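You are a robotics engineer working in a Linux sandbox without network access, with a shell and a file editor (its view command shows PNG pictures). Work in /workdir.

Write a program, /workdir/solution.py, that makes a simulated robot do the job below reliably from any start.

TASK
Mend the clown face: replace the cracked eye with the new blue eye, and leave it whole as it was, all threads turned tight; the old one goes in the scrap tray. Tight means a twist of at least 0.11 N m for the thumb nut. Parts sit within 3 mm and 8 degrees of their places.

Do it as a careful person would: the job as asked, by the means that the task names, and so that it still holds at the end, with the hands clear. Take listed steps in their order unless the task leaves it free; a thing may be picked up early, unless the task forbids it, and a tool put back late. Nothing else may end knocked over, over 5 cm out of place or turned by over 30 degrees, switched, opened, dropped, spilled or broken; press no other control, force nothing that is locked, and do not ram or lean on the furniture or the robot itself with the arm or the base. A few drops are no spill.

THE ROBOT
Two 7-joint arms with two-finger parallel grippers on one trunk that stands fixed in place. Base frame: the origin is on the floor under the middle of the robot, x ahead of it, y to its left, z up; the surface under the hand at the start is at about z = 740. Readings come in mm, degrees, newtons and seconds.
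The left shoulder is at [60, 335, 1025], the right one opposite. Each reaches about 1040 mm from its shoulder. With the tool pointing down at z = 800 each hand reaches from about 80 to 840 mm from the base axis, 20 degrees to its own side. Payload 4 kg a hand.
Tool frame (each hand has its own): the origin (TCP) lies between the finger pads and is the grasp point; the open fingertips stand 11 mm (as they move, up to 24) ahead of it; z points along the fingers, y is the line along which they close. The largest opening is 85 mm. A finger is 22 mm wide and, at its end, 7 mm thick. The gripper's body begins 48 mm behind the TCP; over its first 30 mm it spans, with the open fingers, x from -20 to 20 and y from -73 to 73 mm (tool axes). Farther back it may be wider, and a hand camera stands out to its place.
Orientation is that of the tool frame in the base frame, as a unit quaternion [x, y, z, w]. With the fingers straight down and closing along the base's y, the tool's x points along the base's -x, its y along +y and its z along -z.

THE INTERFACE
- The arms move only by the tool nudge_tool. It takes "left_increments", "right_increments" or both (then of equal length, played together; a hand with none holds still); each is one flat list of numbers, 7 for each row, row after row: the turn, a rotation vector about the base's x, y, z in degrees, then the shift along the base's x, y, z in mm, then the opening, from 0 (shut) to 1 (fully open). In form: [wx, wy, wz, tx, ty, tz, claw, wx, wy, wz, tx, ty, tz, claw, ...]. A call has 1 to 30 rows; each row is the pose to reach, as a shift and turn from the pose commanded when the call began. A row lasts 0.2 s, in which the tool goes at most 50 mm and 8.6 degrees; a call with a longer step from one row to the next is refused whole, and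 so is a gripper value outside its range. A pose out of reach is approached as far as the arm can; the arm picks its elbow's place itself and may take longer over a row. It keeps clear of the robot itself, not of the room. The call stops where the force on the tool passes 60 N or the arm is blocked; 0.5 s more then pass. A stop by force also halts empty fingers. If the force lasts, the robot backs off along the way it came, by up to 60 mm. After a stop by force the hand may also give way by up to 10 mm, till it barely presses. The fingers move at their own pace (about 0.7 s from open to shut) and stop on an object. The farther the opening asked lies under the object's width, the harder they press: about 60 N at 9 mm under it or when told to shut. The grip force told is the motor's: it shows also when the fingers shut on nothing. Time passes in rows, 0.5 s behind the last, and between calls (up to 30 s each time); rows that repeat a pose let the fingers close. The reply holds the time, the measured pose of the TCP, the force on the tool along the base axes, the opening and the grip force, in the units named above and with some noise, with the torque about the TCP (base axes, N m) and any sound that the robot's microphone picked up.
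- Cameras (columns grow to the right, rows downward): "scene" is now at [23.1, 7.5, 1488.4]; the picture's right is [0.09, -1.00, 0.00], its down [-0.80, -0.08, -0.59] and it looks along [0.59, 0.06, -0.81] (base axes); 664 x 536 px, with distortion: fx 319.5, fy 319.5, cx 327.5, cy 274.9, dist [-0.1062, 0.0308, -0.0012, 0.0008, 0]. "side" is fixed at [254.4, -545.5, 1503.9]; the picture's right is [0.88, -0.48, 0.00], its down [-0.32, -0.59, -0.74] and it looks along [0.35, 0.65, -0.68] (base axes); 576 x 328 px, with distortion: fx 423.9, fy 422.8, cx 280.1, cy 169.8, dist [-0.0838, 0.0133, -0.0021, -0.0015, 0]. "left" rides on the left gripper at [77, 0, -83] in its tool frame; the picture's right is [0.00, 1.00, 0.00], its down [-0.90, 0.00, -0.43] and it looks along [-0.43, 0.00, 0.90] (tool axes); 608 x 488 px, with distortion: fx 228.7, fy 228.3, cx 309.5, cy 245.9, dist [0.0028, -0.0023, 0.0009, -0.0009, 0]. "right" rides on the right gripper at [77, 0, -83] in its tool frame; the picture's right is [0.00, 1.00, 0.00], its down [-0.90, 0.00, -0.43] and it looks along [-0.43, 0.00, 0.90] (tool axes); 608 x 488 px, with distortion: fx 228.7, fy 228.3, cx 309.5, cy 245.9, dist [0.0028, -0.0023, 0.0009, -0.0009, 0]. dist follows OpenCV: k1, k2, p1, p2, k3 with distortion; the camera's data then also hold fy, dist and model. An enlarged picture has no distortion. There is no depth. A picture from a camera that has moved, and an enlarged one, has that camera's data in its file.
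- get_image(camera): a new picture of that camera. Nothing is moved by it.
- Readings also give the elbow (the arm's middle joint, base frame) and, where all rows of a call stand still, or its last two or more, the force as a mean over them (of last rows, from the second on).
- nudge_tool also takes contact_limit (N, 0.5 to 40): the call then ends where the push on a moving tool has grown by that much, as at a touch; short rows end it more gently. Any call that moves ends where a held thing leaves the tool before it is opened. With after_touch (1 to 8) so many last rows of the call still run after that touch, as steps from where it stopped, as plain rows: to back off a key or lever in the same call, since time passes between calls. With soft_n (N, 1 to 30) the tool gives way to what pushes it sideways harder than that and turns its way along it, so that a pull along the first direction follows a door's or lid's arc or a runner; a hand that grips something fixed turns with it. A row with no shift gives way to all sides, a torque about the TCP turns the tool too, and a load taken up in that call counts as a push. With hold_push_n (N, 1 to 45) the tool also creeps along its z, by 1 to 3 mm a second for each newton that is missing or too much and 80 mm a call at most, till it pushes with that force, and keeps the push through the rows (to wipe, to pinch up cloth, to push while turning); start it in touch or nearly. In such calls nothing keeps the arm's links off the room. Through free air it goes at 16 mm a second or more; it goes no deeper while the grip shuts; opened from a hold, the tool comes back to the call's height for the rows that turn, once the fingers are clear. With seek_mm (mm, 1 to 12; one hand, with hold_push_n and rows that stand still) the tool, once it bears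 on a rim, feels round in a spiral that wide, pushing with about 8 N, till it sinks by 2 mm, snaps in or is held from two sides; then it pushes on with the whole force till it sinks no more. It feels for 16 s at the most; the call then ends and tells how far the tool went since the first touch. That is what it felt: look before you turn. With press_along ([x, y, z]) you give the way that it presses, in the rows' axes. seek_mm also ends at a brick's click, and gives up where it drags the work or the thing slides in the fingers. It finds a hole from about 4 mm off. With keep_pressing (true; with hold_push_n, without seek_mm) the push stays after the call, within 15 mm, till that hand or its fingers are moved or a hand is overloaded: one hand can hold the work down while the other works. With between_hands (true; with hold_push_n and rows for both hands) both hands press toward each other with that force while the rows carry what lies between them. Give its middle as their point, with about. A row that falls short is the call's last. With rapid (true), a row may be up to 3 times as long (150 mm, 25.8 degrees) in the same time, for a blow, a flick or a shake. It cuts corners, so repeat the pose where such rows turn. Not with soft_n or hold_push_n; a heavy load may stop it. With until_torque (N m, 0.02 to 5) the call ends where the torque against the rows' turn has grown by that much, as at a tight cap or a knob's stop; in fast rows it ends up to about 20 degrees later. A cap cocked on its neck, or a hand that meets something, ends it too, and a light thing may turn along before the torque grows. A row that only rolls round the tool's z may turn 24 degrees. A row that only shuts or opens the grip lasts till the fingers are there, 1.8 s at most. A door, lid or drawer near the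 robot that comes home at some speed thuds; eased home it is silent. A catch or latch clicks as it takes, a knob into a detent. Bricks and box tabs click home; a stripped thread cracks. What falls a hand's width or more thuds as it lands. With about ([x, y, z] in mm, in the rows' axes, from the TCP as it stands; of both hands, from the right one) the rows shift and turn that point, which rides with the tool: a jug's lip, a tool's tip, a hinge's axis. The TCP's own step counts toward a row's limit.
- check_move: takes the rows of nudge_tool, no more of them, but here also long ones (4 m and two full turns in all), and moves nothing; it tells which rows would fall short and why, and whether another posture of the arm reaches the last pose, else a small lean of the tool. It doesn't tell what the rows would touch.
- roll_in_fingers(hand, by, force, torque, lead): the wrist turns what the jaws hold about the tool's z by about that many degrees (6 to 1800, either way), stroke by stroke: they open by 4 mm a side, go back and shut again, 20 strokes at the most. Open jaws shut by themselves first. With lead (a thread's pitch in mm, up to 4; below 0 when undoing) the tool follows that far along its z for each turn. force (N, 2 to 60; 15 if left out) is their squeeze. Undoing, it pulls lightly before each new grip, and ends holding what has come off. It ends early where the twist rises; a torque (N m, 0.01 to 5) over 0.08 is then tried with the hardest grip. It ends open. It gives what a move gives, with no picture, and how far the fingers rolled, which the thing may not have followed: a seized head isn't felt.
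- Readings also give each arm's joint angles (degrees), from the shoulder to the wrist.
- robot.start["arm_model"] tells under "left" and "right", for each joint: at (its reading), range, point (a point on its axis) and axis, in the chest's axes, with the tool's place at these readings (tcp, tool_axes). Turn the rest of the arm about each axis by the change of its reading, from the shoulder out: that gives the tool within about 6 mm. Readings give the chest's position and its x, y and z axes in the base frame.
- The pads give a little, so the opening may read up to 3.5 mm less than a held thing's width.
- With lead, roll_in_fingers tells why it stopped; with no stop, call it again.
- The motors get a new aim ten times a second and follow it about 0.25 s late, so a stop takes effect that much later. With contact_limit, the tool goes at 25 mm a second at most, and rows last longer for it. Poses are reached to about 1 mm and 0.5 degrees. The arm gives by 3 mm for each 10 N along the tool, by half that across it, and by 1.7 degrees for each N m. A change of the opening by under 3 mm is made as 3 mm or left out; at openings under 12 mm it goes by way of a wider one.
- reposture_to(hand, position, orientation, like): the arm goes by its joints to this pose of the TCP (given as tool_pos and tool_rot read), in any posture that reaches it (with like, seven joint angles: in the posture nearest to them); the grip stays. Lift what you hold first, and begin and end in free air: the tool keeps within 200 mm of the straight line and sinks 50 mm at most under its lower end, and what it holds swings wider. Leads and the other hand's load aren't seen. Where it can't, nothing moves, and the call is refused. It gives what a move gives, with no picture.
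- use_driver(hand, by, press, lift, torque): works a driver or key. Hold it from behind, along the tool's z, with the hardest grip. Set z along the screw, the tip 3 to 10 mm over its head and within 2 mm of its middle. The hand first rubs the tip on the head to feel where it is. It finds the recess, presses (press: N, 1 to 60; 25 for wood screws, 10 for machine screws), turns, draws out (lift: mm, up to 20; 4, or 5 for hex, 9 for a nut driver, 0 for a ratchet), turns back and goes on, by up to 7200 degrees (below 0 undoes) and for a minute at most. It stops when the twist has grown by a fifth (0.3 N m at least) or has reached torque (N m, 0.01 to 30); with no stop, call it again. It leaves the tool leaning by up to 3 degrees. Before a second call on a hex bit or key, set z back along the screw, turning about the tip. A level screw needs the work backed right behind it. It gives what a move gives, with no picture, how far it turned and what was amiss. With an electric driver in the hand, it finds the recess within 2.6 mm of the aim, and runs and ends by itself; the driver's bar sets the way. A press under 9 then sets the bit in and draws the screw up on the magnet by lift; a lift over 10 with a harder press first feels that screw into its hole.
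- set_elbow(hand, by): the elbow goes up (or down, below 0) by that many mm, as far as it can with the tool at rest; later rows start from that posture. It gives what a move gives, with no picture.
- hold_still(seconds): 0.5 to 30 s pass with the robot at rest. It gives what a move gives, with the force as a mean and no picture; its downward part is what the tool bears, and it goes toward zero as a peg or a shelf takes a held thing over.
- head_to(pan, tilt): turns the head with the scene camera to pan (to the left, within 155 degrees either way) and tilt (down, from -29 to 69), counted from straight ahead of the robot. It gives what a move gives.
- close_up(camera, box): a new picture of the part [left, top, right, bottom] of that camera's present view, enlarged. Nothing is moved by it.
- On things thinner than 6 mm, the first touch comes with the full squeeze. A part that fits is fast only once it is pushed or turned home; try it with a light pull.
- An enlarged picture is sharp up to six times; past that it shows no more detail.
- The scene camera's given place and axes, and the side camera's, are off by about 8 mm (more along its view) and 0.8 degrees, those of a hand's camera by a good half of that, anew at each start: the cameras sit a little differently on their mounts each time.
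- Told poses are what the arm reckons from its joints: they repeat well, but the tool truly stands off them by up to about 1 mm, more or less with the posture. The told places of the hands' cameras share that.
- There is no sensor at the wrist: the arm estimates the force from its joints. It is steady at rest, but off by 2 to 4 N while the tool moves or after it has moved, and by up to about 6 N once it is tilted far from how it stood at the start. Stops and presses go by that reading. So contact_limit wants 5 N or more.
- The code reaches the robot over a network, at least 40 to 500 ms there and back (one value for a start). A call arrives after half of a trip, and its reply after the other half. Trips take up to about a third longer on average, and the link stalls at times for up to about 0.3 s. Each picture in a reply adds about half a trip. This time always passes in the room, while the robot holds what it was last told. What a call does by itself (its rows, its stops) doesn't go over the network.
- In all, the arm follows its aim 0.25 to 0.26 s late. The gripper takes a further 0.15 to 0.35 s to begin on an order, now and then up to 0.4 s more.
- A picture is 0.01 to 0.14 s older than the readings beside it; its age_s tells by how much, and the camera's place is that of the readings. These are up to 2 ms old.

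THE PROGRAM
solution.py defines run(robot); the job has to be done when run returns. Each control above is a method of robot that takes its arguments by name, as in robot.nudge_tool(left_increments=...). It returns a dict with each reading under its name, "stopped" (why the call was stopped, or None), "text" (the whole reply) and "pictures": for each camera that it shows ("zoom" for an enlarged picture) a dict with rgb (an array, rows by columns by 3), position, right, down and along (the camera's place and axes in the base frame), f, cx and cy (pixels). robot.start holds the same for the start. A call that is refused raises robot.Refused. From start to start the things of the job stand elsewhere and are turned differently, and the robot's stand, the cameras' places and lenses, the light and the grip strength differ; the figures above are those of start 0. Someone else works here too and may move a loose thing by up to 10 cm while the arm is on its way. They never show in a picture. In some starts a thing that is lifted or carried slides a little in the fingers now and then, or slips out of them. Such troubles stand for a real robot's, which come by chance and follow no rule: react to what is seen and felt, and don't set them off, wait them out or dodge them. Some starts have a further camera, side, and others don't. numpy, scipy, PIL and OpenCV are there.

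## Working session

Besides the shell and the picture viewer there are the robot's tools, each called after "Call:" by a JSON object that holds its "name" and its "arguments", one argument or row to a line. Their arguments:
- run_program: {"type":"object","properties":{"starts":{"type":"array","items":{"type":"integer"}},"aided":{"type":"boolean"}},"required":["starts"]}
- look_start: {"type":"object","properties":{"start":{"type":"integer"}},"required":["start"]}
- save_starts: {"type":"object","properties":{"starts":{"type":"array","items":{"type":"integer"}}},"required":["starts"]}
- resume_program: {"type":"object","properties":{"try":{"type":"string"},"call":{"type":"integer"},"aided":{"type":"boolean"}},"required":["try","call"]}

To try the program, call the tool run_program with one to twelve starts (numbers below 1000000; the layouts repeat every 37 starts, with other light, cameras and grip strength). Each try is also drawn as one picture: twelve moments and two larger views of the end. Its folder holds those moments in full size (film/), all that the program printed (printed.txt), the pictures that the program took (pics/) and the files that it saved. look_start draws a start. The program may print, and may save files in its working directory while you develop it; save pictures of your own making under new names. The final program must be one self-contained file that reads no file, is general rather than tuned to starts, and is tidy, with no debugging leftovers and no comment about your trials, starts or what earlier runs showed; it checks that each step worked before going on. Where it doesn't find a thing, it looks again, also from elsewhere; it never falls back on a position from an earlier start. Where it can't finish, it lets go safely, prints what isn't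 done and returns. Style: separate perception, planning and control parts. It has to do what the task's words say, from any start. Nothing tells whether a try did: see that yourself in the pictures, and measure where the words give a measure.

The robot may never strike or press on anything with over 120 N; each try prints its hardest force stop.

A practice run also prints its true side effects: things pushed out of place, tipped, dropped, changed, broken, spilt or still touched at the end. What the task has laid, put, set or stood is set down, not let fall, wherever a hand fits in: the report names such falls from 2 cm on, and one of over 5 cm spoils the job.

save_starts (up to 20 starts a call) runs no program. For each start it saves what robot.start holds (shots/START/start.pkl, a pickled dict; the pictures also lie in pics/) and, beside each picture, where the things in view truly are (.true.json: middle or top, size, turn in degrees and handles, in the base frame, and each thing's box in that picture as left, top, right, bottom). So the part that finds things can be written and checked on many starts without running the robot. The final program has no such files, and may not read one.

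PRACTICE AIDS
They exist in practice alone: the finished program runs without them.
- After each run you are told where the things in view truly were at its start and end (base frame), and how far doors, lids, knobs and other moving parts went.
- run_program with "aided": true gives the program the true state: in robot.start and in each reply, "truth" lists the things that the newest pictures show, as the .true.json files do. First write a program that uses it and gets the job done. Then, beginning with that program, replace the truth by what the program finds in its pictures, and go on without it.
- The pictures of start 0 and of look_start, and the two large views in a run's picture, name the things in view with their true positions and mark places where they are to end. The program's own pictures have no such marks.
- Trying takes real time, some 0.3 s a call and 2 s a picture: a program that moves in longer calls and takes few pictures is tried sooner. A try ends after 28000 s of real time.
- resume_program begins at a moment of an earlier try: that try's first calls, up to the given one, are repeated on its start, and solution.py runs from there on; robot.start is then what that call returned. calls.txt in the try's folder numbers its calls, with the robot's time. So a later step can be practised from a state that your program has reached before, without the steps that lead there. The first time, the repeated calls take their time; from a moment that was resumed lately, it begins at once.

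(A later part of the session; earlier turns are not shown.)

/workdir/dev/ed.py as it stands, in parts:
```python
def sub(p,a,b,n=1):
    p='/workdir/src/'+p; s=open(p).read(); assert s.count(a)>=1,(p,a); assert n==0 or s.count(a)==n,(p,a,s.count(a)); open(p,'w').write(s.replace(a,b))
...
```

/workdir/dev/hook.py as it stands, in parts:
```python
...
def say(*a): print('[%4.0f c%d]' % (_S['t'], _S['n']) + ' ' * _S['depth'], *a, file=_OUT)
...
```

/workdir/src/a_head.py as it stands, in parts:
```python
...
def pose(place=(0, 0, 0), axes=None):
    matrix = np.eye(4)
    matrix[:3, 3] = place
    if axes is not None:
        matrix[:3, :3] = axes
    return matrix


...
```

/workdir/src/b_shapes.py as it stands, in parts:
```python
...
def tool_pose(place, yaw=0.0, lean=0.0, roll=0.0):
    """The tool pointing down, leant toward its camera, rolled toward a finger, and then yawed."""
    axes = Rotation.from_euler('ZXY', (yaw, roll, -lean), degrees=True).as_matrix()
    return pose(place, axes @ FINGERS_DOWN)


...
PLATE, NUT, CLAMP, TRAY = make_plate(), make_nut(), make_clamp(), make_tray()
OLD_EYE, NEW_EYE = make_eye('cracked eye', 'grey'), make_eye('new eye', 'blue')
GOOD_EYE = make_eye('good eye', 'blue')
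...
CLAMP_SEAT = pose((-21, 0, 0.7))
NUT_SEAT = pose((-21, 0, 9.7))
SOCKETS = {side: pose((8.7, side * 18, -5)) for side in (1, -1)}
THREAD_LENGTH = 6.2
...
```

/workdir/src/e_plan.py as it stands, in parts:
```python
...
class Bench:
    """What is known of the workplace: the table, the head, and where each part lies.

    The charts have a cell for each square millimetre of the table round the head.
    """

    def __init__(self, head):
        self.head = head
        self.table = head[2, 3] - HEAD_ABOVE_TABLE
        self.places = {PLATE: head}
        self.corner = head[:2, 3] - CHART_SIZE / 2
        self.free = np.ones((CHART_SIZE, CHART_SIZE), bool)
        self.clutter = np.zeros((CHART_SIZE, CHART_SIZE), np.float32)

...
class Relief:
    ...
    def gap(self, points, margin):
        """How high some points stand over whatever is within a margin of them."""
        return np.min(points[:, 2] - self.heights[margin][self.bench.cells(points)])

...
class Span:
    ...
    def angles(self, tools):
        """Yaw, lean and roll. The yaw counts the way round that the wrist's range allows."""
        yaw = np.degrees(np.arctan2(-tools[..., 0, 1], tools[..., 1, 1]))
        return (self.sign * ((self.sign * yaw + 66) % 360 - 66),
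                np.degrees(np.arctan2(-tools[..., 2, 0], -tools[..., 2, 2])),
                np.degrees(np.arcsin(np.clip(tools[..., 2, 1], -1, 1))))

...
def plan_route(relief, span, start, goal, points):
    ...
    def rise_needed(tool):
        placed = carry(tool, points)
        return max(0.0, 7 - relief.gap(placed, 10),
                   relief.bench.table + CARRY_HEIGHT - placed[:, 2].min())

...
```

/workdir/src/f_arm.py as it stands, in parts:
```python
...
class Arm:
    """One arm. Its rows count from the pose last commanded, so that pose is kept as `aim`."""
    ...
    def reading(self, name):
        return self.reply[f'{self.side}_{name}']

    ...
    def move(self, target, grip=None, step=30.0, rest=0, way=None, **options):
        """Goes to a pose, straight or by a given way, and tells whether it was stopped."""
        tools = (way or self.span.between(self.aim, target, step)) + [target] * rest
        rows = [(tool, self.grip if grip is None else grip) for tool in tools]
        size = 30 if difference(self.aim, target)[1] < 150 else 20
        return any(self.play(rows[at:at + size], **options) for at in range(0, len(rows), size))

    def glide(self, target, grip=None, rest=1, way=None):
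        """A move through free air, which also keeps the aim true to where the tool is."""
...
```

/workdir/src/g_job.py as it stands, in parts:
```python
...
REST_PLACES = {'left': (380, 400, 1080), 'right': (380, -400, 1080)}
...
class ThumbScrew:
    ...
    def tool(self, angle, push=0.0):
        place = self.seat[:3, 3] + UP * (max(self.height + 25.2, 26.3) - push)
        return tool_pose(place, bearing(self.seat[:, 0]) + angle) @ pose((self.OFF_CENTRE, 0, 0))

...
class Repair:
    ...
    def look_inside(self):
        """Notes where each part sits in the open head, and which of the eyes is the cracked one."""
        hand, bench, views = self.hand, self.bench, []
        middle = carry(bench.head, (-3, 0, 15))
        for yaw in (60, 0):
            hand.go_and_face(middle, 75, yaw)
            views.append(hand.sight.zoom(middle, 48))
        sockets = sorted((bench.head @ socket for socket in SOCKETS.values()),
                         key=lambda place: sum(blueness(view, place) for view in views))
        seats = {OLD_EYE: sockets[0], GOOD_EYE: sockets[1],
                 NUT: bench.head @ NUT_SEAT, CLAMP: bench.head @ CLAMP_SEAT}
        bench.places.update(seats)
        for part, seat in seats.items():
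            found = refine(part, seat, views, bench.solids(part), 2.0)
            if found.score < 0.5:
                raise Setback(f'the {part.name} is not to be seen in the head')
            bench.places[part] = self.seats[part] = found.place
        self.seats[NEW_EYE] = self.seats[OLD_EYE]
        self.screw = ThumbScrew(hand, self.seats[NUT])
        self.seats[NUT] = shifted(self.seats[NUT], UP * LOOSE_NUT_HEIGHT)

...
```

```bash
cd /workdir && g(){ cut -c1-210 runs/$1/out.txt | awk -v a=$2 -v b=$3 '{t=substr($0,2,4)+0; if(t>=a&&t<=b)print}'; }; echo 40; g 037_start40 400 440; echo 53; g 037_start53 322 400; echo 55; g 037_start55 335 470
```

```text
40
[ 402 c217]   = check_hold  Hold(0.87 pinch[ 0.52  0.   16.24] swing0.2) err[-0.2  0.2 -0.6] yaw-141.0 tilt0 same
[ 406 c218]       > nudge_tool stopped in row 11 (right hand): touch [663.8, -33.4, 826.8] F [-0.2, 0.5, 0.5] Tz 0.14 o 20.0 g 56.8 yaw -49.5
[ 407 c219]       > nudge_tool stopped in row 4 (right hand): touch [663.9, -33.3, 826.8] F [-0.2, 0.5, 0.5] Tz 0.13 o 20.0 g 56.9 yaw -49.5
[ 407 c219]    = feel_toward  7.65 
[ 407 c219]   = lower  -0.35 
[ 410 c222]   = refine new eye Fit(0.95 P[664.  -33.  787.2] h-49.7 t0.0) err[-0.  -0.   0.2] yaw-142.0 tilt0
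[ 410 c223] = refine good eye Fit(0.96 P[663.9   2.8 787.2] h0.2 t0.0) err[-0.1 -0.2  0.2] yaw-90.0 tilt0
[ 410 c223] bring good eye Seat
[ 410 c223] bring eye clamp Seat
[ 410 c224]  = first_in_reach  Plan(0.91 P[636.  -14.6 819.1][-0. -0.  0.]) 
[ 410 c224]  take eye clamp P[ 2.   0.  26.2][-0. -0.  0.]
[ 415 c227]   = refine eye clamp Fit(1.00 P[427.6  45.4 739.9] h0.6 t0.0) err[0.  0.6 0.4] yaw-89.0 tilt0
[ 418 c228]      > nudge_tool stopped in row 7 (right hand): touch [429.4, 45.3, 772.4] F [1.4, -0.2, 0.4] Tz 0.05 o 26.5 g 0.1 yaw 0.3
[ 420 c229]      > nudge_tool stopped in row 1 (right hand): touch [429.6, 45.9, 772.3] F [1.9, -0.2, 0.4] Tz 0.02 o 26.5 g 0.2 yaw 0.3
[ 420 c229]   = feel_toward  6.20 
[ 420 c229]   !! SETBACK the fingers met something on their way to the eye clamp
[ 420 c229] recover 
[ 422 c231] bring eye clamp Seat
[ 422 c231]  search eye clamp
[ 425 c234]   examine (eye clamp eye clamp) [431.93  -3.64 747.91]
[ 432 c240]    = recognise eye clamp Fit(0.94 P[410.1  -4.3 739.9] h2.1 t0.0) err[0.5 0.3 0.4] yaw-88.0 tilt0
[ 432 c240]   = examine  eye clamp 
[ 432 c240]  = search  eye clamp 
[ 432 c241]  = first_in_reach  Plan(0.93 P[636.  -14.6 819.1][-0. -0.  0.]) 
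[ 432 c241]  take eye clamp P[ 2.   0.  26.2][-0. -0.  0.]
[ 440 c244]   = refine eye clamp Fit(1.00 P[409.4  -4.1 739.9] h2.2 t0.0) err[-0.2  0.5  0.4] yaw-88.0 tilt0
53
[ 324 c193]   = check_hold  Hold(0.85 pinch[-0.21  0.1  16.13] swing0.1) err[-0.6  0.2 -1.3] yaw30.0 tilt0 same
[ 326 c194]       > nudge_tool stopped in row 10 (right hand): touch [613.5, -82.3, 827.5] F [-1.4, 0.1, 1.0] Tz 0.25 o 19.6 g 64.6 yaw -49.8
[ 328 c195]       > nudge_tool stopped in row 3 (right hand): touch [613.5, -82.3, 827.5] F [-0.8, 0.7, 1.3] Tz 0.17 o 19.6 g 64.6 yaw -49.8
[ 328 c195]    = feel_toward  9.40 
[ 328 c195]   = lower  1.40 
[ 331 c198]   = refine new eye Fit(0.96 P[613.4 -82.8 786.3] h-50.0 t0.0) err[-0.6  0.2 -0.7] yaw29.0 tilt0
[ 331 c199] = refine good eye Fit(0.97 P[613.7 -47.  786.3] h0.2 t0.0) err[-0.3  0.  -0.7] yaw-90.0 tilt0
[ 331 c199] bring good eye Seat
[ 331 c199] bring eye clamp Seat
[ 331 c200]  = first_in_reach  Plan(0.90 P[585.3 -64.6 818.2][-0. -0.  0.]) 
[ 331 c200]  take eye clamp P[ 2.   0.  26.2][-0. -0.  0.]
[ 335 c203]   = refine eye clamp Fit(0.99 P[486.9  65.6 739. ] h-0.0 t0.0) err[-0.7 -0.4 -0.5] yaw-90.0 tilt0
[ 338 c204]      > nudge_tool stopped in row 7 (right hand): touch [489.5, 66.4, 771.6] F [-0.9, 1.0, 1.4] Tz 0.16 o 28.0 g 0.1 yaw -0.1
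[ 339 c205]   = feel_toward  5.76 
[ 339 c205]   !! SETBACK the fingers met something on their way to the eye clamp
[ 339 c205] recover 
[ 342 c207] bring eye clamp Seat
[ 342 c207]  search eye clamp
[ 345 c210]   examine (eye clamp eye clamp) [471.31 116.68 746.97]
[ 352 c216]    = recognise eye clamp Fit(0.96 P[449.8 117.1 739. ] h0.8 t0.0) err[-0.7 -0.7 -0.5] yaw-89.0 tilt0
[ 352 c216]   = examine  eye clamp 
[ 352 c216]  = search  eye clamp 
[ 352 c217]  = first_in_reach  Plan(0.91 P[585.3 -64.6 818.2][-0. -0.  0.]) 
[ 352 c217]  take eye clamp P[ 2.   0.  26.2][-0. -0.  0.]
[ 359 c220]   = refine eye clamp Fit(1.00 P[449.7 116.9 739. ] h0.9 t0.0) err[-0.9 -0.8 -0.5] yaw-89.0 tilt0
[ 362 c221]   = feel_toward  -0.06 
[ 362 c222]   = refine eye clamp Fit(1.00 P[449.6 116.9 739. ] h0.8 t0.0) err[-1.  -0.9 -0.5] yaw-89.0 tilt0
[ 364 c224]   = take_hold eye clamp Hold(0.96 pinch[-0.21  0.08 16.96] swing0.0) err[-0.9 -0.8 -1.5] yaw-89.0 tilt0
[ 364 c224]  put Seat
[ 364 c225]   = first_in_reach  Plan(0.02 P[585.1 -64.7 820.4][ 0. -0.  0.]) 
[ 370 c229]   = check_hold  Hold(0.96 pinch[-0.21  0.08 16.96] swing0.0) err[-1.3 -0.3 -0.5] yaw-90.0 tilt0 same
[ 374 c230]       > nudge_tool stopped in row 20 (right hand): touch [584.9, -64.3, 818.6] F [-1.8, 0.4, 0.5] Tz 0.16 o 18.0 g 65.3 yaw -0.1
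[ 376 c231]       > nudge_tool stopped in row 3 (right hand): touch [585.0, -64.2, 818.6] F [-1.6, 0.6, 0.3] Tz 0.2 o 18.0 g 64.8 yaw -0.1
[ 376 c231]    = feel_toward  8.16 
[ 376 c231]   = lower  0.16 
[ 379 c234]   = refine eye clamp Fit(0.94 P[583.4 -64.  792. ] h-0.3 t0.0) err[-1.2 -0.1 -1.5] yaw-90.0 tilt0
[ 379 c234] fit_nut 
[ 379 c234]  bring thumb nut Parking
[ 379 c234]  bring thumb nut Seat
[ 379 c235]   = first_in_reach  Plan(0.01 P[583.3 -64.5 834.1][ 0. -0.  0.]) 
[ 379 c235]   take thumb nut P[ 0.   0.  26.4][-0. -0.  0.]
[ 383 c238]    = refine thumb nut Fit(0.92 P[605.5  55.6 739. ] h0.3 t0.0) err[-0.4 -0.4 -0.8] yaw-9.0 tilt0
[ 386 c239]    = feel_toward  -0.25 
[ 386 c240]    = refine thumb nut Fit(0.95 P[605.2  55.7 739. ] h0.3 t0.0) err[-0.7 -0.3 -0.8] yaw-9.0 tilt0
[ 388 c242]    = take_hold thumb nut Hold(0.97 pinch[ 0.32  0.11 16.83] swing0.0) err[-0.8  0.2 -1.8] yaw-9.0 tilt0
[ 388 c242]   put Seat
[ 388 c243]    = first_in_reach  Plan(0.01 P[583.6 -64.7 836.1][ 0. -0.  0.]) 
[ 390 c245]      > nudge_tool stopped in row 1 (right hand): the held thing left the tool [605.5, 53.3, 805.2] F [-1.1, 0.8, 0.4] Tz 0.08 o 0.0 g 52.2 yaw 0.5
[ 390 c245]    !! SETBACK the part slipped out of the fingers
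[ 390 c245] recover 
[ 393 c247] fit_nut 
[ 393 c247]  bring thumb nut Parking
[ 393 c247]   search thumb nut
[ 394 c249]    examine (thumb nut) [607.12  84.15 744.97]
55
[ 335 c161]   = check_hold  Hold(0.95 pinch[ 0.71  0.08 16.77] swing-0.0) err[-1.6  0.6  2.4] yaw-90.0 tilt0 same
[ 338 c162]       > nudge_tool stopped in row 7 (left hand): touch [589.1, -75.2, 768.4] F [-0.2, -0.1, 3.0] Tz -0.11 o 17.8 g 41.5 yaw 0.6
[ 339 c163]       > nudge_tool stopped in row 4 (left hand): touch [589.5, -75.4, 768.4] F [-0.3, -0.2, 2.9] Tz -0.17 o 17.8 g 41.7 yaw 0.6
[ 339 c163]    = feel_toward  8.01 
[ 339 c163]   = lower  0.01 
[ 342 c166]   = refine eye clamp Fit(1.00 P[587.4 -75.4 742.1] h0.2 t0.0) err[-1.2 -0.3  2.6] yaw-90.0 tilt0
[ 342 c166] bring cracked eye Scrap
[ 342 c167]     > check_move left hand would fall short: row 1, 2, 3 (row 1: joint 7 at its end (1 is at the shoulder)
[ 342 c168]     > check_move left hand would fall short: row 1, 2, 3 (row 1: joint 7 at its end (1 is at the shoulder)
[ 342 c169]  = first_in_reach  Plan(1.08 P[526.5  28.8 785.8][-10.  -0.   0.]) 
[ 342 c169]  take cracked eye P[ 0.   0.  39.7][60. -0.  0.]
[ 348 c172]   = refine cracked eye Fit(0.93 P[712.5  67.  789.4] h0.3 t0.0) err[-1.5  0.   2.4] yaw-90.0 tilt0
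[ 351 c173]   = feel_toward  0.69 
[ 351 c174]   = refine cracked eye Fit(0.91 P[712.3  66.9 789.4] h0.3 t0.0) err[-1.7 -0.1  2.4] yaw-90.0 tilt0
[ 353 c176]   = take_hold cracked eye Hold(0.81 pinch[ 0.42  0.5  16.31] swing0.2) err[-1.2 -0.1  1.4] yaw-88.0 tilt2
[ 356 c178]   = feel_toward  -0.19 
[ 356 c178]  look_at_tray 
[ 361 c182]   = refine scrap tray Fit(0.59 P[527.5  29.5 742.1] h119.7 t0.0) err[0.5 0.5 2.1] yaw-60.0 tilt0
[ 361 c182]  put Scrap
[ 361 c183]   = first_in_reach  Plan(0.02 P[528.   29.  788.1][-0. -0. -0.]) 
[ 363 c185]   = check_hold  Hold(0.81 pinch[ 0.42  0.5  16.31] swing0.2) err[-0.9  0.3  1.1] yaw-148.0 tilt2 same
[ 367 c186]       > nudge_tool stopped in row 15 (left hand): touch [528.4, 28.7, 786.1] F [-0.1, 0.7, 2.6] Tz -0.02 o 19.6 g 41.6 yaw -0.3
[ 368 c187]       > nudge_tool stopped in row 3 (left hand): touch [528.5, 28.7, 786.1] F [-0.4, 0.5, 2.3] Tz -0.04 o 19.6 g 42.2 yaw -0.3
[ 368 c187]    = feel_toward  7.98 
[ 368 c187]   = lower  -0.02 
[ 371 c190]   = refine cracked eye Fit(0.91 P[527.9  28.7 746.1] h-60.2 t0.0) err[-1.1 -0.3  2.1] yaw-148.0 tilt0
[ 371 c190] bring new eye Seat
[ 371 c191]  = first_in_reach  Plan(1.60 P[712.   65.9 829. ][60.  6.  0.]) 
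[ 371 c191]  take new eye P[-1.7  0.  39.6][0. 6. 0.]
[ 376 c194]   = refine new eye Fit(0.97 P[693.4 -31.8 742.1] h0.0 t0.0) err[-0.6  0.2  2.1] yaw84.0 tilt0
[ 380 c195]   = feel_toward  -0.78 
[ 380 c196]   = refine new eye Fit(0.87 P[693.  -31.4 742.1] h0.0 t0.0) err[-1.   0.6  2.1] yaw84.0 tilt0
[ 382 c198]   = take_hold new eye Hold(0.83 pinch[ 0.36  0.14 15.95] swing-5.9) err[-1.   0.   2.1] yaw84.0 tilt0
[ 382 c198]  put Seat
[ 382 c199]   = first_in_reach  Plan(1.29 P[712.2  66.  831. ][60.  6. -0.]) 
[ 388 c203]   = check_hold  Hold(0.83 pinch[ 0.36  0.14 15.95] swing-5.9) err[-1.1 -0.1  1.7] yaw145.0 tilt0 same
[ 391 c204]       > nudge_tool stopped in row 9 (left hand): touch [713.0, 66.7, 833.4] F [-1.3, -0.1, 2.0] Tz 0.0 o 19.9 g 41.2 yaw 60.6
[ 392 c205]       > nudge_tool stopped in row 3 (left hand): touch [712.7, 66.4, 833.4] F [-1.3, -0.4, 1.8] Tz 0.02 o 19.9 g 42.1 yaw 60.6
[ 392 c205]    = feel_toward  12.39 
[ 392 c205]   = lower  4.39 
[ 404 c206]     > nudge_tool the left tool went since the first touch: [0.6, -0.5, -4.8] | stopped in row 2 (left hand): it sank and bears again, or is held from two sides [713.4, 65.8, 828.4] F [-1.0, -0.3, -0
[ 406 c207]       > nudge_tool stopped in row 3 (left hand): touch [713.4, 65.8, 828.4] F [-1.4, 0.0, 0.7] Tz -0.03 o 19.6 g 42.0 yaw 60.0
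[ 407 c208]       > nudge_tool stopped in row 3 (left hand): touch [713.4, 65.8, 828.4] F [-1.4, -0.2, 0.6] Tz -0.06 o 19.6 g 41.1 yaw 60.0
[ 407 c208]    = feel_toward  7.38 
[ 407 c208]   = lower  -0.62 
[ 410 c211]   = refine new eye Fit(0.98 P[713.4  67.7 789.4] h60.5 t0.0) err[-0.6 -0.3  2.4] yaw143.0 tilt0
[ 410 c212] = refine good eye Fit(0.99 P[712.7 102.8 789.4] h0.3 t0.0) err[-1.3 -0.2  2.4] yaw-90.0 tilt0
[ 410 c212] bring good eye Seat
[ 410 c212] bring eye clamp Seat
[ 410 c213]  = first_in_reach  Plan(0.90 P[685.2  85.2 821.3][ 0. -0.  0.]) 
[ 410 c213]  take eye clamp P[ 2.   0.  26.2][ 0. -0.  0.]
[ 415 c216]   = refine eye clamp Fit(1.00 P[587.2 -75.3 742.1] h0.2 t0.0) err[-1.4 -0.2  2.6] yaw-90.0 tilt0
[ 418 c217]   = feel_toward  -0.10 
[ 418 c218]   = refine eye clamp Fit(0.98 P[586.7 -75.3 742.1] h0.2 t0.0) err[-1.9 -0.2  2.6] yaw-90.0 tilt0
[ 420 c220]   = take_hold eye clamp Hold(0.98 pinch[ 0.28  0.11 16.61] swing0.1) err[-1.6 -0.1  1.6] yaw-90.0 tilt0
[ 420 c220]  put Seat
[ 420 c221]   = first_in_reach  Plan(0.02 P[685.6  85.  823.2][ 1. -0.  0.]) 
[ 427 c225]   = check_hold  Hold(0.98 pinch[ 0.28  0.11 16.61] swing0.1) err[-1.1  0.5  2.5] yaw-90.0 tilt0 same
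[ 430 c226]       > nudge_tool stopped in row 11 (left hand): touch [685.5, 84.9, 839.5] F [-0.7, 1.1, 1.8] Tz -0.1 o 17.8 g 41.9 yaw 0.5
[ 432 c227]       > nudge_tool stopped in row 3 (left hand): touch [685.6, 84.8, 839.7] F [-0.7, 1.2, 1.9] Tz -0.09 o 17.8 g 41.6 yaw 0.5
[ 432 c227]    = feel_toward  26.48 
[ 432 c227]   = lower  18.48 
[ 440 c228]     > nudge_tool the left tool went since the first touch: [-1.9, -0.5, 0.0] | stopped in row 2 (left hand): it sank and bears again, or is held from two sides [683.8, 84.8, 821.4] F [0.1, 1.0, 2.5]
[ 441 c229]       > nudge_tool stopped in row 4 (left hand): touch [683.7, 84.9, 821.4] F [0.1, 1.0, 2.1] Tz -0.02 o 17.8 g 41.7 yaw 0.9
[ 442 c230]       > nudge_tool stopped in row 3 (left hand): touch [683.8, 84.8, 821.4] F [0.3, 0.7, 2.1] Tz -0.02 o 17.8 g 41.6 yaw 0.8
[ 442 c230]    = feel_toward  8.18 
[ 442 c230]   = lower  0.18 
[ 445 c233]   = refine eye clamp Fit(0.95 P[682.4  84.7 795.1] h0.3 t0.0) err[-1.2 -0.2  1.6] yaw-90.0 tilt0
[ 445 c233] fit_nut 
[ 445 c233]  bring thumb nut Parking
[ 445 c233]  bring thumb nut Seat
[ 445 c234]   = first_in_reach  Plan(0.01 P[683.3  85.2 837.3][ 0. -0.  0.]) 
[ 445 c234]   take thumb nut P[ 0.   0.  26.4][ 0. -0.  0.]
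[ 450 c237]    = refine thumb nut Fit(0.93 P[703.8 205.5 742.1] h0.2 t0.0) err[-0.1  0.5  2.4] yaw-40.0 tilt0
[ 453 c238]    = feel_toward  -0.69 
[ 453 c239]    = refine thumb nut Fit(0.96 P[703.6 205.3 742.1] h0.2 t0.0) err[-0.3  0.3  2.4] yaw-40.0 tilt0
[ 455 c241]    = take_hold thumb nut Hold(0.99 pinch[ 0.75  0.22 16.72] swing0.1) err[-0.6  0.5  1.4] yaw-40.0 tilt0
[ 455 c241]   put Seat
[ 455 c242]    = first_in_reach  Plan(0.01 P[684.1  85.  839.1][ 0. -0. -0.]) 
[ 461 c246]    = check_hold  Hold(0.99 pinch[ 0.75  0.22 16.72] swing0.1) err[-1.   0.2  1.8] yaw-40.0 tilt0 same
[ 464 c247]        > nudge_tool stopped in row 11 (left hand): touch [684.1, 85.3, 836.4] F [-1.0, -0.9, 2.7] Tz -0.02 o 18.9 g 41.9 yaw 0.2
[ 465 c248]        > nudge_tool stopped in row 3 (left hand): touch [684.1, 85.3, 836.4] F [-0.9, -0.9, 2.3] Tz 0.0 o 18.9 g 42.7 yaw 0.2
[ 465 c248]     = feel_toward  7.27 
[ 465 c248]    = lower  -0.73 
[ 468 c251]    = refine thumb nut Fit(0.87 P[682.9  85.2 810.9] h0.3 t0.0) err[-1.   0.2  3.2] yaw-37.0 tilt0
[ 468 c251]  run_down 
```

```bash
cd /workdir && cat > /tmp/e1.py <<'EOF'
exec(open('/workdir/dev/ed.py').read())
sub('e_plan.py','''        self.places = {PLATE: head}
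''','''        self.places = {PLATE: head, NUT: head @ NUT_SEAT, CLAMP: head @ CLAMP_SEAT,
                       OLD_EYE: head @ SOCKETS[0], GOOD_EYE: head @ SOCKETS[1]}
''')
sub('e_plan.py','''    The charts have a cell for each square millimetre of the table round the head.
''','''    At first the head is taken to be whole, with the cracked eye in either socket. The charts have a
    cell for each square millimetre of the table round the head.
''')
sub('b_shapes.py','''SOCKETS = {side: pose((8.7, side * 18, -5)) for side in (1, -1)}''','''SOCKETS = [pose((8.7, side * 18, -5)) for side in (1, -1)]''')
sub('g_job.py','''for socket in SOCKETS.values())''','''for socket in SOCKETS)''')
sub('e_plan.py','''7 - relief.gap(placed, 10)''','''10 - relief.gap(placed, 10)''')
EOF
python3 /tmp/e1.py; cat > dev/x.py <<'EOF'
def _run(robot):
    arms = {side: Arm(robot, side) for side in REST_PLACES}
    def tell(tag, a): say(tag, a.side, a.tool[:3, 3].round(), np.round(a.span.angles(a.tool)), 'J', np.round(a.reading('joint angles')), 'E', np.round(a.reading('elbow')))
    for a in arms.values():
        tell('start', a); a.glide(tool_pose(REST_PLACES[a.side])); tell('rest', a)
    for a in arms.values():
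        s = a.span.sign
        for p, yaw in (((566, 63, 1004), 0), ((606, 133, 1004), 0), ((640, 65, 960), 0), ((640, 65, 960), -30), ((640, 65, 960), 75), ((640, 65, 960), 0), ((450, 0, 960), 0), ((640, 65, 960), 0), ((640, 220, 960), 0), ((640, 65, 960), 0), ((380, 400, 1080), 0)):
            a.move(tool_pose(np.array(p) * [1, s, 1], yaw * s), rest=2); tell('', a); a.aim = a.tool
EOF
./build.sh hook x; rm -f out.txt
```

```text
2074 solution.py
```

Call:
{"name": "run_program", "arguments": {
  "starts": [56,55,42],
  "aided": true
}}

```text
start 56: the program ran to its end; ended at 63 s after 24 calls; force stops 0; side effects: none; picture: runs/038_start56/film.png
truly, at the start (base frame, mm): blue eye middle [664.0, -47.0, 804.0], turned -90.0 degrees; blue eye middle [722.0, -173.0, 757.0], turned -37.0 degrees; face plate middle [655.0, -65.0, 818.0], turned -90.0 degrees; cracked eye middle [664.0, -83.0, 804.0], turned -90.0 degrees; mend scrap top [521.0, -110.0, 744.0], turned 50.0 degrees; pinned hair strip middle [535.0, 254.0, 756.0], turned 0.0 degrees; pinned hair strip middle [591.0, 254.0, 756.0], turned 0.0 degrees; scrap tray middle [521.0, -110.0, 751.0], turned 50.0 degrees; pinned hair strip middle [647.0, 254.0, 756.0], turned 0.0 degrees; purple doll t-shirt middle [683.0, -552.0, 761.0], its own corners (two of the hem, then the upper outer ends) [[622.0, -631.0, 742.0], [672.0, -616.0, 762.0], [777.0, -631.0, 743.0], [646.0, -459.0, 741.0]], the middle of its top edge [770.0, -581.0, 748.0], 26% lying open; pinned hair strip middle [703.0, 254.0, 756.0], turned 0.0 degrees
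truly, at the end (base frame, mm): blue eye middle [664.0, -47.0, 804.0], turned -90.0 degrees; blue eye middle [722.0, -173.0, 757.0], turned -37.0 degrees; face plate middle [655.0, -65.0, 818.0], turned -90.0 degrees; mend scrap top [521.0, -110.0, 744.0], turned 50.0 degrees; pinned hair strip middle [535.0, 254.0, 756.0], turned 0.0 degrees; pinned hair strip middle [591.0, 254.0, 756.0], turned 0.0 degrees; pinned hair strip middle [647.0, 254.0, 756.0], turned 0.0 degrees

start 55: the program ran to its end; ended at 69 s after 24 calls; force stops 0; side effects: none; picture: runs/038_start55/film.png
truly, at the start (base frame, mm): blue eye middle [714.0, 103.0, 804.0], turned -90.0 degrees; blue eye middle [694.0, -32.0, 757.0], turned 84.0 degrees; face plate middle [705.0, 85.0, 818.0], turned -90.0 degrees; cracked eye middle [714.0, 67.0, 804.0], turned -90.0 degrees; mend scrap top [527.0, 29.0, 744.0], turned -60.0 degrees; scrap tray middle [527.0, 29.0, 751.0], turned -60.0 degrees; pinned hair strip middle [585.0, 404.0, 756.0], turned 0.0 degrees; pinned hair strip middle [641.0, 404.0, 756.0], turned 0.0 degrees; pinned hair strip middle [697.0, 404.0, 756.0], turned 0.0 degrees; pinned hair strip middle [753.0, 404.0, 756.0], turned 0.0 degrees
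truly, at the end (base frame, mm): blue eye middle [714.0, 103.0, 804.0], turned -90.0 degrees; blue eye middle [694.0, -32.0, 757.0], turned 84.0 degrees; face plate middle [705.0, 85.0, 818.0], turned -90.0 degrees; cracked eye middle [714.0, 67.0, 804.0], turned -90.0 degrees; mend scrap top [527.0, 29.0, 744.0], turned -60.0 degrees; pinned hair strip middle [585.0, 404.0, 756.0], turned 0.0 degrees; pinned hair strip middle [641.0, 404.0, 756.0], turned 0.0 degrees; pinned hair strip middle [697.0, 404.0, 756.0], turned 0.0 degrees

start 42: the program ran to its end; ended at 65 s after 24 calls; force stops 0; side effects: none; picture: runs/038_start42/film.png
truly, at the start (base frame, mm): blue eye middle [614.0, -47.0, 804.0], turned -90.0 degrees; blue eye middle [495.0, -12.0, 757.0], turned 64.0 degrees; face plate middle [605.0, -65.0, 818.0], turned -90.0 degrees; cracked eye middle [614.0, -83.0, 804.0], turned -90.0 degrees; mend scrap top [588.0, 87.0, 744.0], turned -121.0 degrees; pinned hair strip middle [485.0, 254.0, 756.0], turned 0.0 degrees; pinned hair strip middle [541.0, 254.0, 756.0], turned 0.0 degrees; scrap tray middle [588.0, 87.0, 751.0], turned -121.0 degrees; pinned hair strip middle [597.0, 254.0, 756.0], turned 0.0 degrees; pinned hair strip middle [653.0, 254.0, 756.0], turned 0.0 degrees; leaflet middle [816.0, -118.0, 873.0], turned -89.0 degrees; pinned hair strip middle [709.0, 254.0, 756.0], turned 0.0 degrees
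truly, at the end (base frame, mm): blue eye middle [495.0, -12.0, 757.0], turned 64.0 degrees; face plate middle [605.0, -65.0, 818.0], turned -90.0 degrees; cracked eye middle [614.0, -83.0, 804.0], turned -90.0 degrees; mend scrap top [588.0, 87.0, 744.0], turned -121.0 degrees; pinned hair strip middle [485.0, 254.0, 756.0], turned 0.0 degrees; pinned hair strip middle [541.0, 254.0, 756.0], turned 0.0 degrees; pinned hair strip middle [597.0, 254.0, 756.0], turned 0.0 degrees; purple doll t-shirt middle [633.0, -552.0, 761.0], its own corners (two of the hem, then the upper outer ends) [[572.0, -631.0, 742.0], [622.0, -616.0, 762.0], [727.0, -631.0, 743.0], [596.0, -459.0, 741.0]], the middle of its top edge [720.0, -581.0, 748.0], 26% lying open; doll eye box middle [485.0, 670.0, 748.0], turned -6.0 degrees; pinned hair strip middle [653.0, 254.0, 756.0], turned 0.0 degrees
```

```bash
cd /workdir && for s in 56 55 42; do echo == $s; cut -c11-170 runs/038_start$s/out.txt; done
```

```text
== 56
start left [ 451.   89. 1049.] [ 0. -0.  0.] J [ 18.  23. -21.  79.   8.  80. 141.] E [ 214.  287. 1414.]
rest left [ 380.  400. 1080.] [ 0.  0. -0.] J [-78.  15. -81.  96.  15.  82. 175.] E [  70.  432. 1433.]
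start right [ 495. -356. 1066.] [0. 0. 0.] J [  41.   28.   71.   84.  -27.   87. -150.] E [ 219. -206. 1394.]
rest right [ 380. -400. 1080.] [0. 0. 0.] J [  67.    6.   88.  100.   -6.   80. -158.] E [  89. -291. 1443.]
 left [ 566.   63. 1004.] [ 0. -0.  0.] J [  6.  48. -54.  58.  36.  89. 131.] E [ 366.  305. 1313.]
 left [ 606.  133. 1003.] [ 0. -0.  0.] J [ -1.  48. -54.  56.  37.  90. 139.] E [ 371.  342. 1308.]
 left [640.  65. 960.] [ 0. -0.  0.] J [ 10.  57. -50.  43.  40.  92. 139.] E [ 407.  276. 1257.]
 left [640.  65. 960.] [-30.   0.  -0.] J [  9.  59. -56.  43.  45.  93. 167.] E [ 414.  283. 1248.]
 left [640.  65. 961.] [75. -0.  0.] J [ 13.  55. -38.  42.  31.  90.  68.] E [ 396.  261. 1269.]
 left [640.  65. 959.] [0. 0. 0.] J [ 10.  58. -51.  43.  41.  92. 138.] E [ 409.  279. 1254.]
 left [450.   0. 960.] [ 0.  0. -0.] J [ 11.  42. -55.  79.  34.  76. 113.] E [ 334.  284. 1341.]
  left [640.  65. 960.] [ 0. -0.  0.] J [ 10.  58. -51.  43.  41.  92. 138.] E [ 409.  277. 1255.]
  left [640. 220. 960.] [ 0.  0. -0.] J [-10.  52. -54.  58.  40.  86. 147.] E [ 381.  397. 1288.]
  left [640.  65. 960.] [ 0. -0.  0.] J [ 10.  58. -50.  42.  40.  92. 139.] E [ 408.  275. 1255.]
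  left [ 380.  400. 1080.] [-0.  0. -0.] J [-78.  26. -95.  96.  26.  86. 161.] E [  84.  508. 1406.]
  right [ 566.  -63. 1004.] [ 0.  0. -0.] J [  58.   55.   83.   61.  -56.  101. -175.] E [ 256.  -41. 1260.]
  right [ 606. -134. 1004.] [-0. -0. -0.] J [  48.   55.   80.   58.  -55.  101. -169.] E [ 302.  -79. 1261.]
  right [638. -66. 959.] [0. 1. 0.] J [  46.   73.  109.   48.  -90.  115. -176.] E [ 349.  -46. 1140.]
  right [641. -63. 961.] [30. -0. -0.] J [  46.   66.   89.   44.  -72.  106. -150.] E [ 339.  -61. 1189.]
   > nudge_tool right hand out of reach, approached as far as the arm can: row 5 (row 5: joint 6, 7 at its end (1 is at the shoulder) [639.4, -65.2, 959.6] F [0
  right [639. -65. 960.] [ 2. -0.  0.] J [  45.   75.  113.   46.  -95.  117. -176.] E [ 358.  -52. 1131.]
  right [638. -65. 959.] [ 1.  0. -0.] J [  47.   72.  104.   47.  -86.  112. -175.] E [ 345.  -47. 1153.]
  right [450.  -0. 960.] [-0. -0. -0.] J [  78.   65.  102.   82.  -66.  105. -171.] E [ 149.   44. 1197.]
   > nudge_tool right hand out of reach, approached as far as the arm can: row 7 (row 7: joint 6, 7 at its end (1 is at the shoulder) [630.7, -61.8, 959.7] F [0
  right [631. -62. 960.] [ 0.  0. -0.] J [  48.   73.  110.   49.  -90.  115. -175.] E [ 343.  -41. 1140.]
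  right [ 640. -220.  961.] [ 0. -0.  0.] J [  40.   64.   92.   62.  -68.  104. -155.] E [ 360.  -95. 1204.]
   > nudge_tool right hand out of reach, approached as far as the arm can: row 6 (row 6: joint 6, 7 at its end (1 is at the shoulder) [639.3, -73.0, 959.1] F [-
  right [639. -73. 959.] [-0.  0. -0.] J [  46.   74.  110.   47.  -91.  116. -175.] E [ 353.  -49. 1138.]
  right [ 379. -400. 1080.] [ 0. -0.  0.] J [  54.   37.  114.   99.  -33.   96. -119.] E [ 221. -131. 1359.]
 end
== 55
start left [ 495.  224. 1028.] [ 0. -0.  0.] J [ -8.  23. -31.  84.  12.  76. 155.] E [ 220.  358. 1413.]
rest left [ 380.  400. 1080.] [ 0. -0.  0.] J [-78.  15. -81.  96.  15.  82. 175.] E [  70.  432. 1433.]
start right [ 449.  -99. 1035.] [0. 0. 0.] J [ 11.  23. -30.  82.  12.  77. 139.] E [ 223. -306. 1412.]
rest right [ 380. -400. 1080.] [0. 0. 0.] J [-78.  15. -81.  96.  15.  82. 176.] E [  70. -432. 1433.]
 left [ 566.   63. 1004.] [ 0. -0.  0.] J [  6.  47. -54.  58.  36.  89. 131.] E [ 365.  305. 1313.]
 left [ 606.  133. 1004.] [ 0. -0.  0.] J [ -1.  48. -53.  56.  37.  90. 139.] E [ 371.  342. 1308.]
 left [640.  65. 960.] [ 0. -0.  0.] J [ 10.  57. -49.  43.  40.  92. 139.] E [ 407.  276. 1257.]
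 left [640.  65. 960.] [-30.   0.   0.] J [  9.  58. -55.  43.  44.  93. 167.] E [ 413.  282. 1249.]
 left [640.  65. 960.] [75.  0. -0.] J [ 13.  55. -38.  43.  30.  89.  67.] E [ 394.  262. 1272.]
 left [640.  66. 960.] [0. 0. 0.] J [ 10.  58. -50.  42.  41.  92. 138.] E [ 408.  276. 1255.]
 left [450.  -0. 960.] [ 0. -0. -0.] J [ 11.  42. -56.  79.  35.  77. 113.] E [ 336.  285. 1339.]
  left [640.  65. 960.] [-0. -0. -0.] J [ 10.  57. -50.  43.  40.  92. 139.] E [ 408.  276. 1255.]
  left [640. 220. 960.] [ 0. -0. -0.] J [-10.  52. -53.  59.  39.  85. 147.] E [ 380.  397. 1290.]
  left [640.  65. 960.] [0. 0. 0.] J [ 10.  58. -51.  42.  41.  92. 138.] E [ 409.  276. 1254.]
  left [ 380.  400. 1080.] [ 0. -0.  0.] J [-78.  26. -95.  96.  26.  87. 161.] E [  85.  508. 1406.]
  right [ 566.  -63. 1004.] [0. 0. 0.] J [  6.  48. -54.  58.  36.  89. 131.] E [ 366. -305. 1313.]
  right [ 606. -134. 1005.] [-0. -0. -0.] J [ -1.  48. -53.  56.  37.  90. 139.] E [ 371. -343. 1308.]
  right [640. -65. 960.] [ 0.  0. -0.] J [ 10.  57. -50.  43.  40.  91. 139.] E [ 407. -277. 1257.]
  right [640. -65. 960.] [30. -0.  0.] J [  9.  59. -55.  42.  45.  93. 167.] E [ 414. -282. 1248.]
  right [640. -65. 960.] [-75.  -0.  -0.] J [ 13.  55. -38.  42.  30.  90.  68.] E [ 395. -261. 1270.]
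  right [640. -65. 960.] [-0. -0.  0.] J [ 10.  57. -50.  43.  40.  92. 138.] E [ 408. -277. 1255.]
  right [450.  -1. 960.] [-0. -0.  0.] J [ 11.  42. -56.  79.  35.  76. 113.] E [ 336. -286. 1340.]
  right [640. -65. 960.] [0. 0. 0.] J [ 10.  57. -50.  43.  40.  92. 139.] E [ 407. -276. 1256.]
  right [ 640. -220.  961.] [ 0.  0. -0.] J [-10.  52. -53.  59.  39.  86. 147.] E [ 380. -395. 1290.]
  right [640. -65. 960.] [-0. -0.  0.] J [ 10.  58. -51.  43.  41.  92. 138.] E [ 408. -277. 1255.]
  right [ 380. -399. 1080.] [-0. -0. -0.] J [-78.  26. -95.  96.  26.  87. 161.] E [  85. -507. 1406.]
 end
== 42
start left [ 444.  120. 1077.] [0. 0. 0.] J [  9.  20. -29.  79.  10.  83. 143.] E [ 200.  315. 1421.]
rest left [ 380.  400. 1080.] [ 0. -0. -0.] J [-78.  15. -81.  96.  15.  82. 175.] E [  70.  432. 1433.]
start right [ 490. -236. 1069.] [-0.  0. -0.] J [-26.  30. -65.  79.  27.  87. 143.] E [ 242. -429. 1391.]
rest right [ 380. -400. 1080.] [-0. -0.  0.] J [-78.  25. -94.  96.  25.  86. 162.] E [  83. -503. 1408.]
 left [ 566.   63. 1004.] [0. 0. 0.] J [  6.  48. -54.  58.  36.  89. 131.] E [ 366.  305. 1313.]
 left [ 606.  134. 1004.] [0. 0. 0.] J [ -1.  48. -53.  56.  37.  90. 139.] E [ 371.  342. 1308.]
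 left [640.  65. 960.] [-0.  0.  0.] J [ 10.  57. -50.  43.  40.  92. 139.] E [ 407.  276. 1257.]
 left [640.  65. 960.] [-30.   0.   0.] J [  9.  59. -55.  43.  45.  93. 167.] E [ 413.  283. 1248.]
 left [639.  65. 960.] [75.  0. -0.] J [ 13.  55. -38.  43.  31.  89.  67.] E [ 394.  262. 1271.]
 left [640.  65. 960.] [ 0. -0. -0.] J [ 10.  58. -51.  42.  41.  92. 138.] E [ 409.  277. 1253.]
 left [450.   0. 960.] [-0.  0.  0.] J [ 11.  42. -55.  79.  34.  76. 113.] E [ 334.  284. 1341.]
  left [640.  65. 959.] [-0.  0.  0.] J [ 10.  57. -50.  43.  40.  92. 139.] E [ 408.  277. 1255.]
  left [640. 220. 961.] [0. 0. 0.] J [-10.  52. -54.  59.  40.  86. 146.] E [ 381.  397. 1289.]
  left [640.  65. 959.] [ 0. -0. -0.] J [ 10.  57. -50.  43.  40.  92. 139.] E [ 408.  277. 1256.]
  left [ 380.  400. 1080.] [-0. -0.  0.] J [-78.  26. -94.  96.  26.  87. 161.] E [  87.  507. 1406.]
  right [ 566.  -63. 1004.] [-0.  0. -0.] J [  5.  49. -58.  58.  40.  91. 129.] E [ 373. -311. 1306.]
  right [ 606. -133. 1004.] [-0. -0.  0.] J [ -2.  50. -58.  56.  40.  92. 138.] E [ 377. -350. 1300.]
  right [639. -65. 960.] [-0. -0.  0.] J [  9.  58. -55.  43.  44.  93. 137.] E [ 413. -283. 1249.]
  right [640. -65. 960.] [30. -0. -0.] J [  9.  60. -58.  42.  48.  94. 166.] E [ 417. -283. 1242.]
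  right [640. -64. 960.] [-75.  -0.   0.] J [ 11.  56. -44.  43.  36.  90.  66.] E [ 401. -269. 1264.]
  right [640. -65. 960.] [-0.  0. -0.] J [  9.  58. -54.  43.  44.  92. 137.] E [ 412. -281. 1251.]
  right [450.  -1. 960.] [-0. -0.  0.] J [  9.  45. -61.  79.  38.  78. 110.] E [ 349. -294. 1329.]
  right [640. -65. 960.] [ 0. -0. -0.] J [ 10.  59. -54.  42.  44.  93. 138.] E [ 413. -279. 1248.]
  right [ 641. -220.  960.] [-0.  0. -0.] J [-11.  53. -58.  58.  43.  87. 145.] E [ 386. -404. 1281.]
  right [640. -64. 960.] [-0.  0. -0.] J [  9.  58. -55.  43.  44.  93. 137.] E [ 412. -281. 1250.]
  right [ 380. -400. 1080.] [0. 0. 0.] J [-77.  28. -96.  96.  28.  88. 159.] E [  90. -519. 1400.]
 end
```

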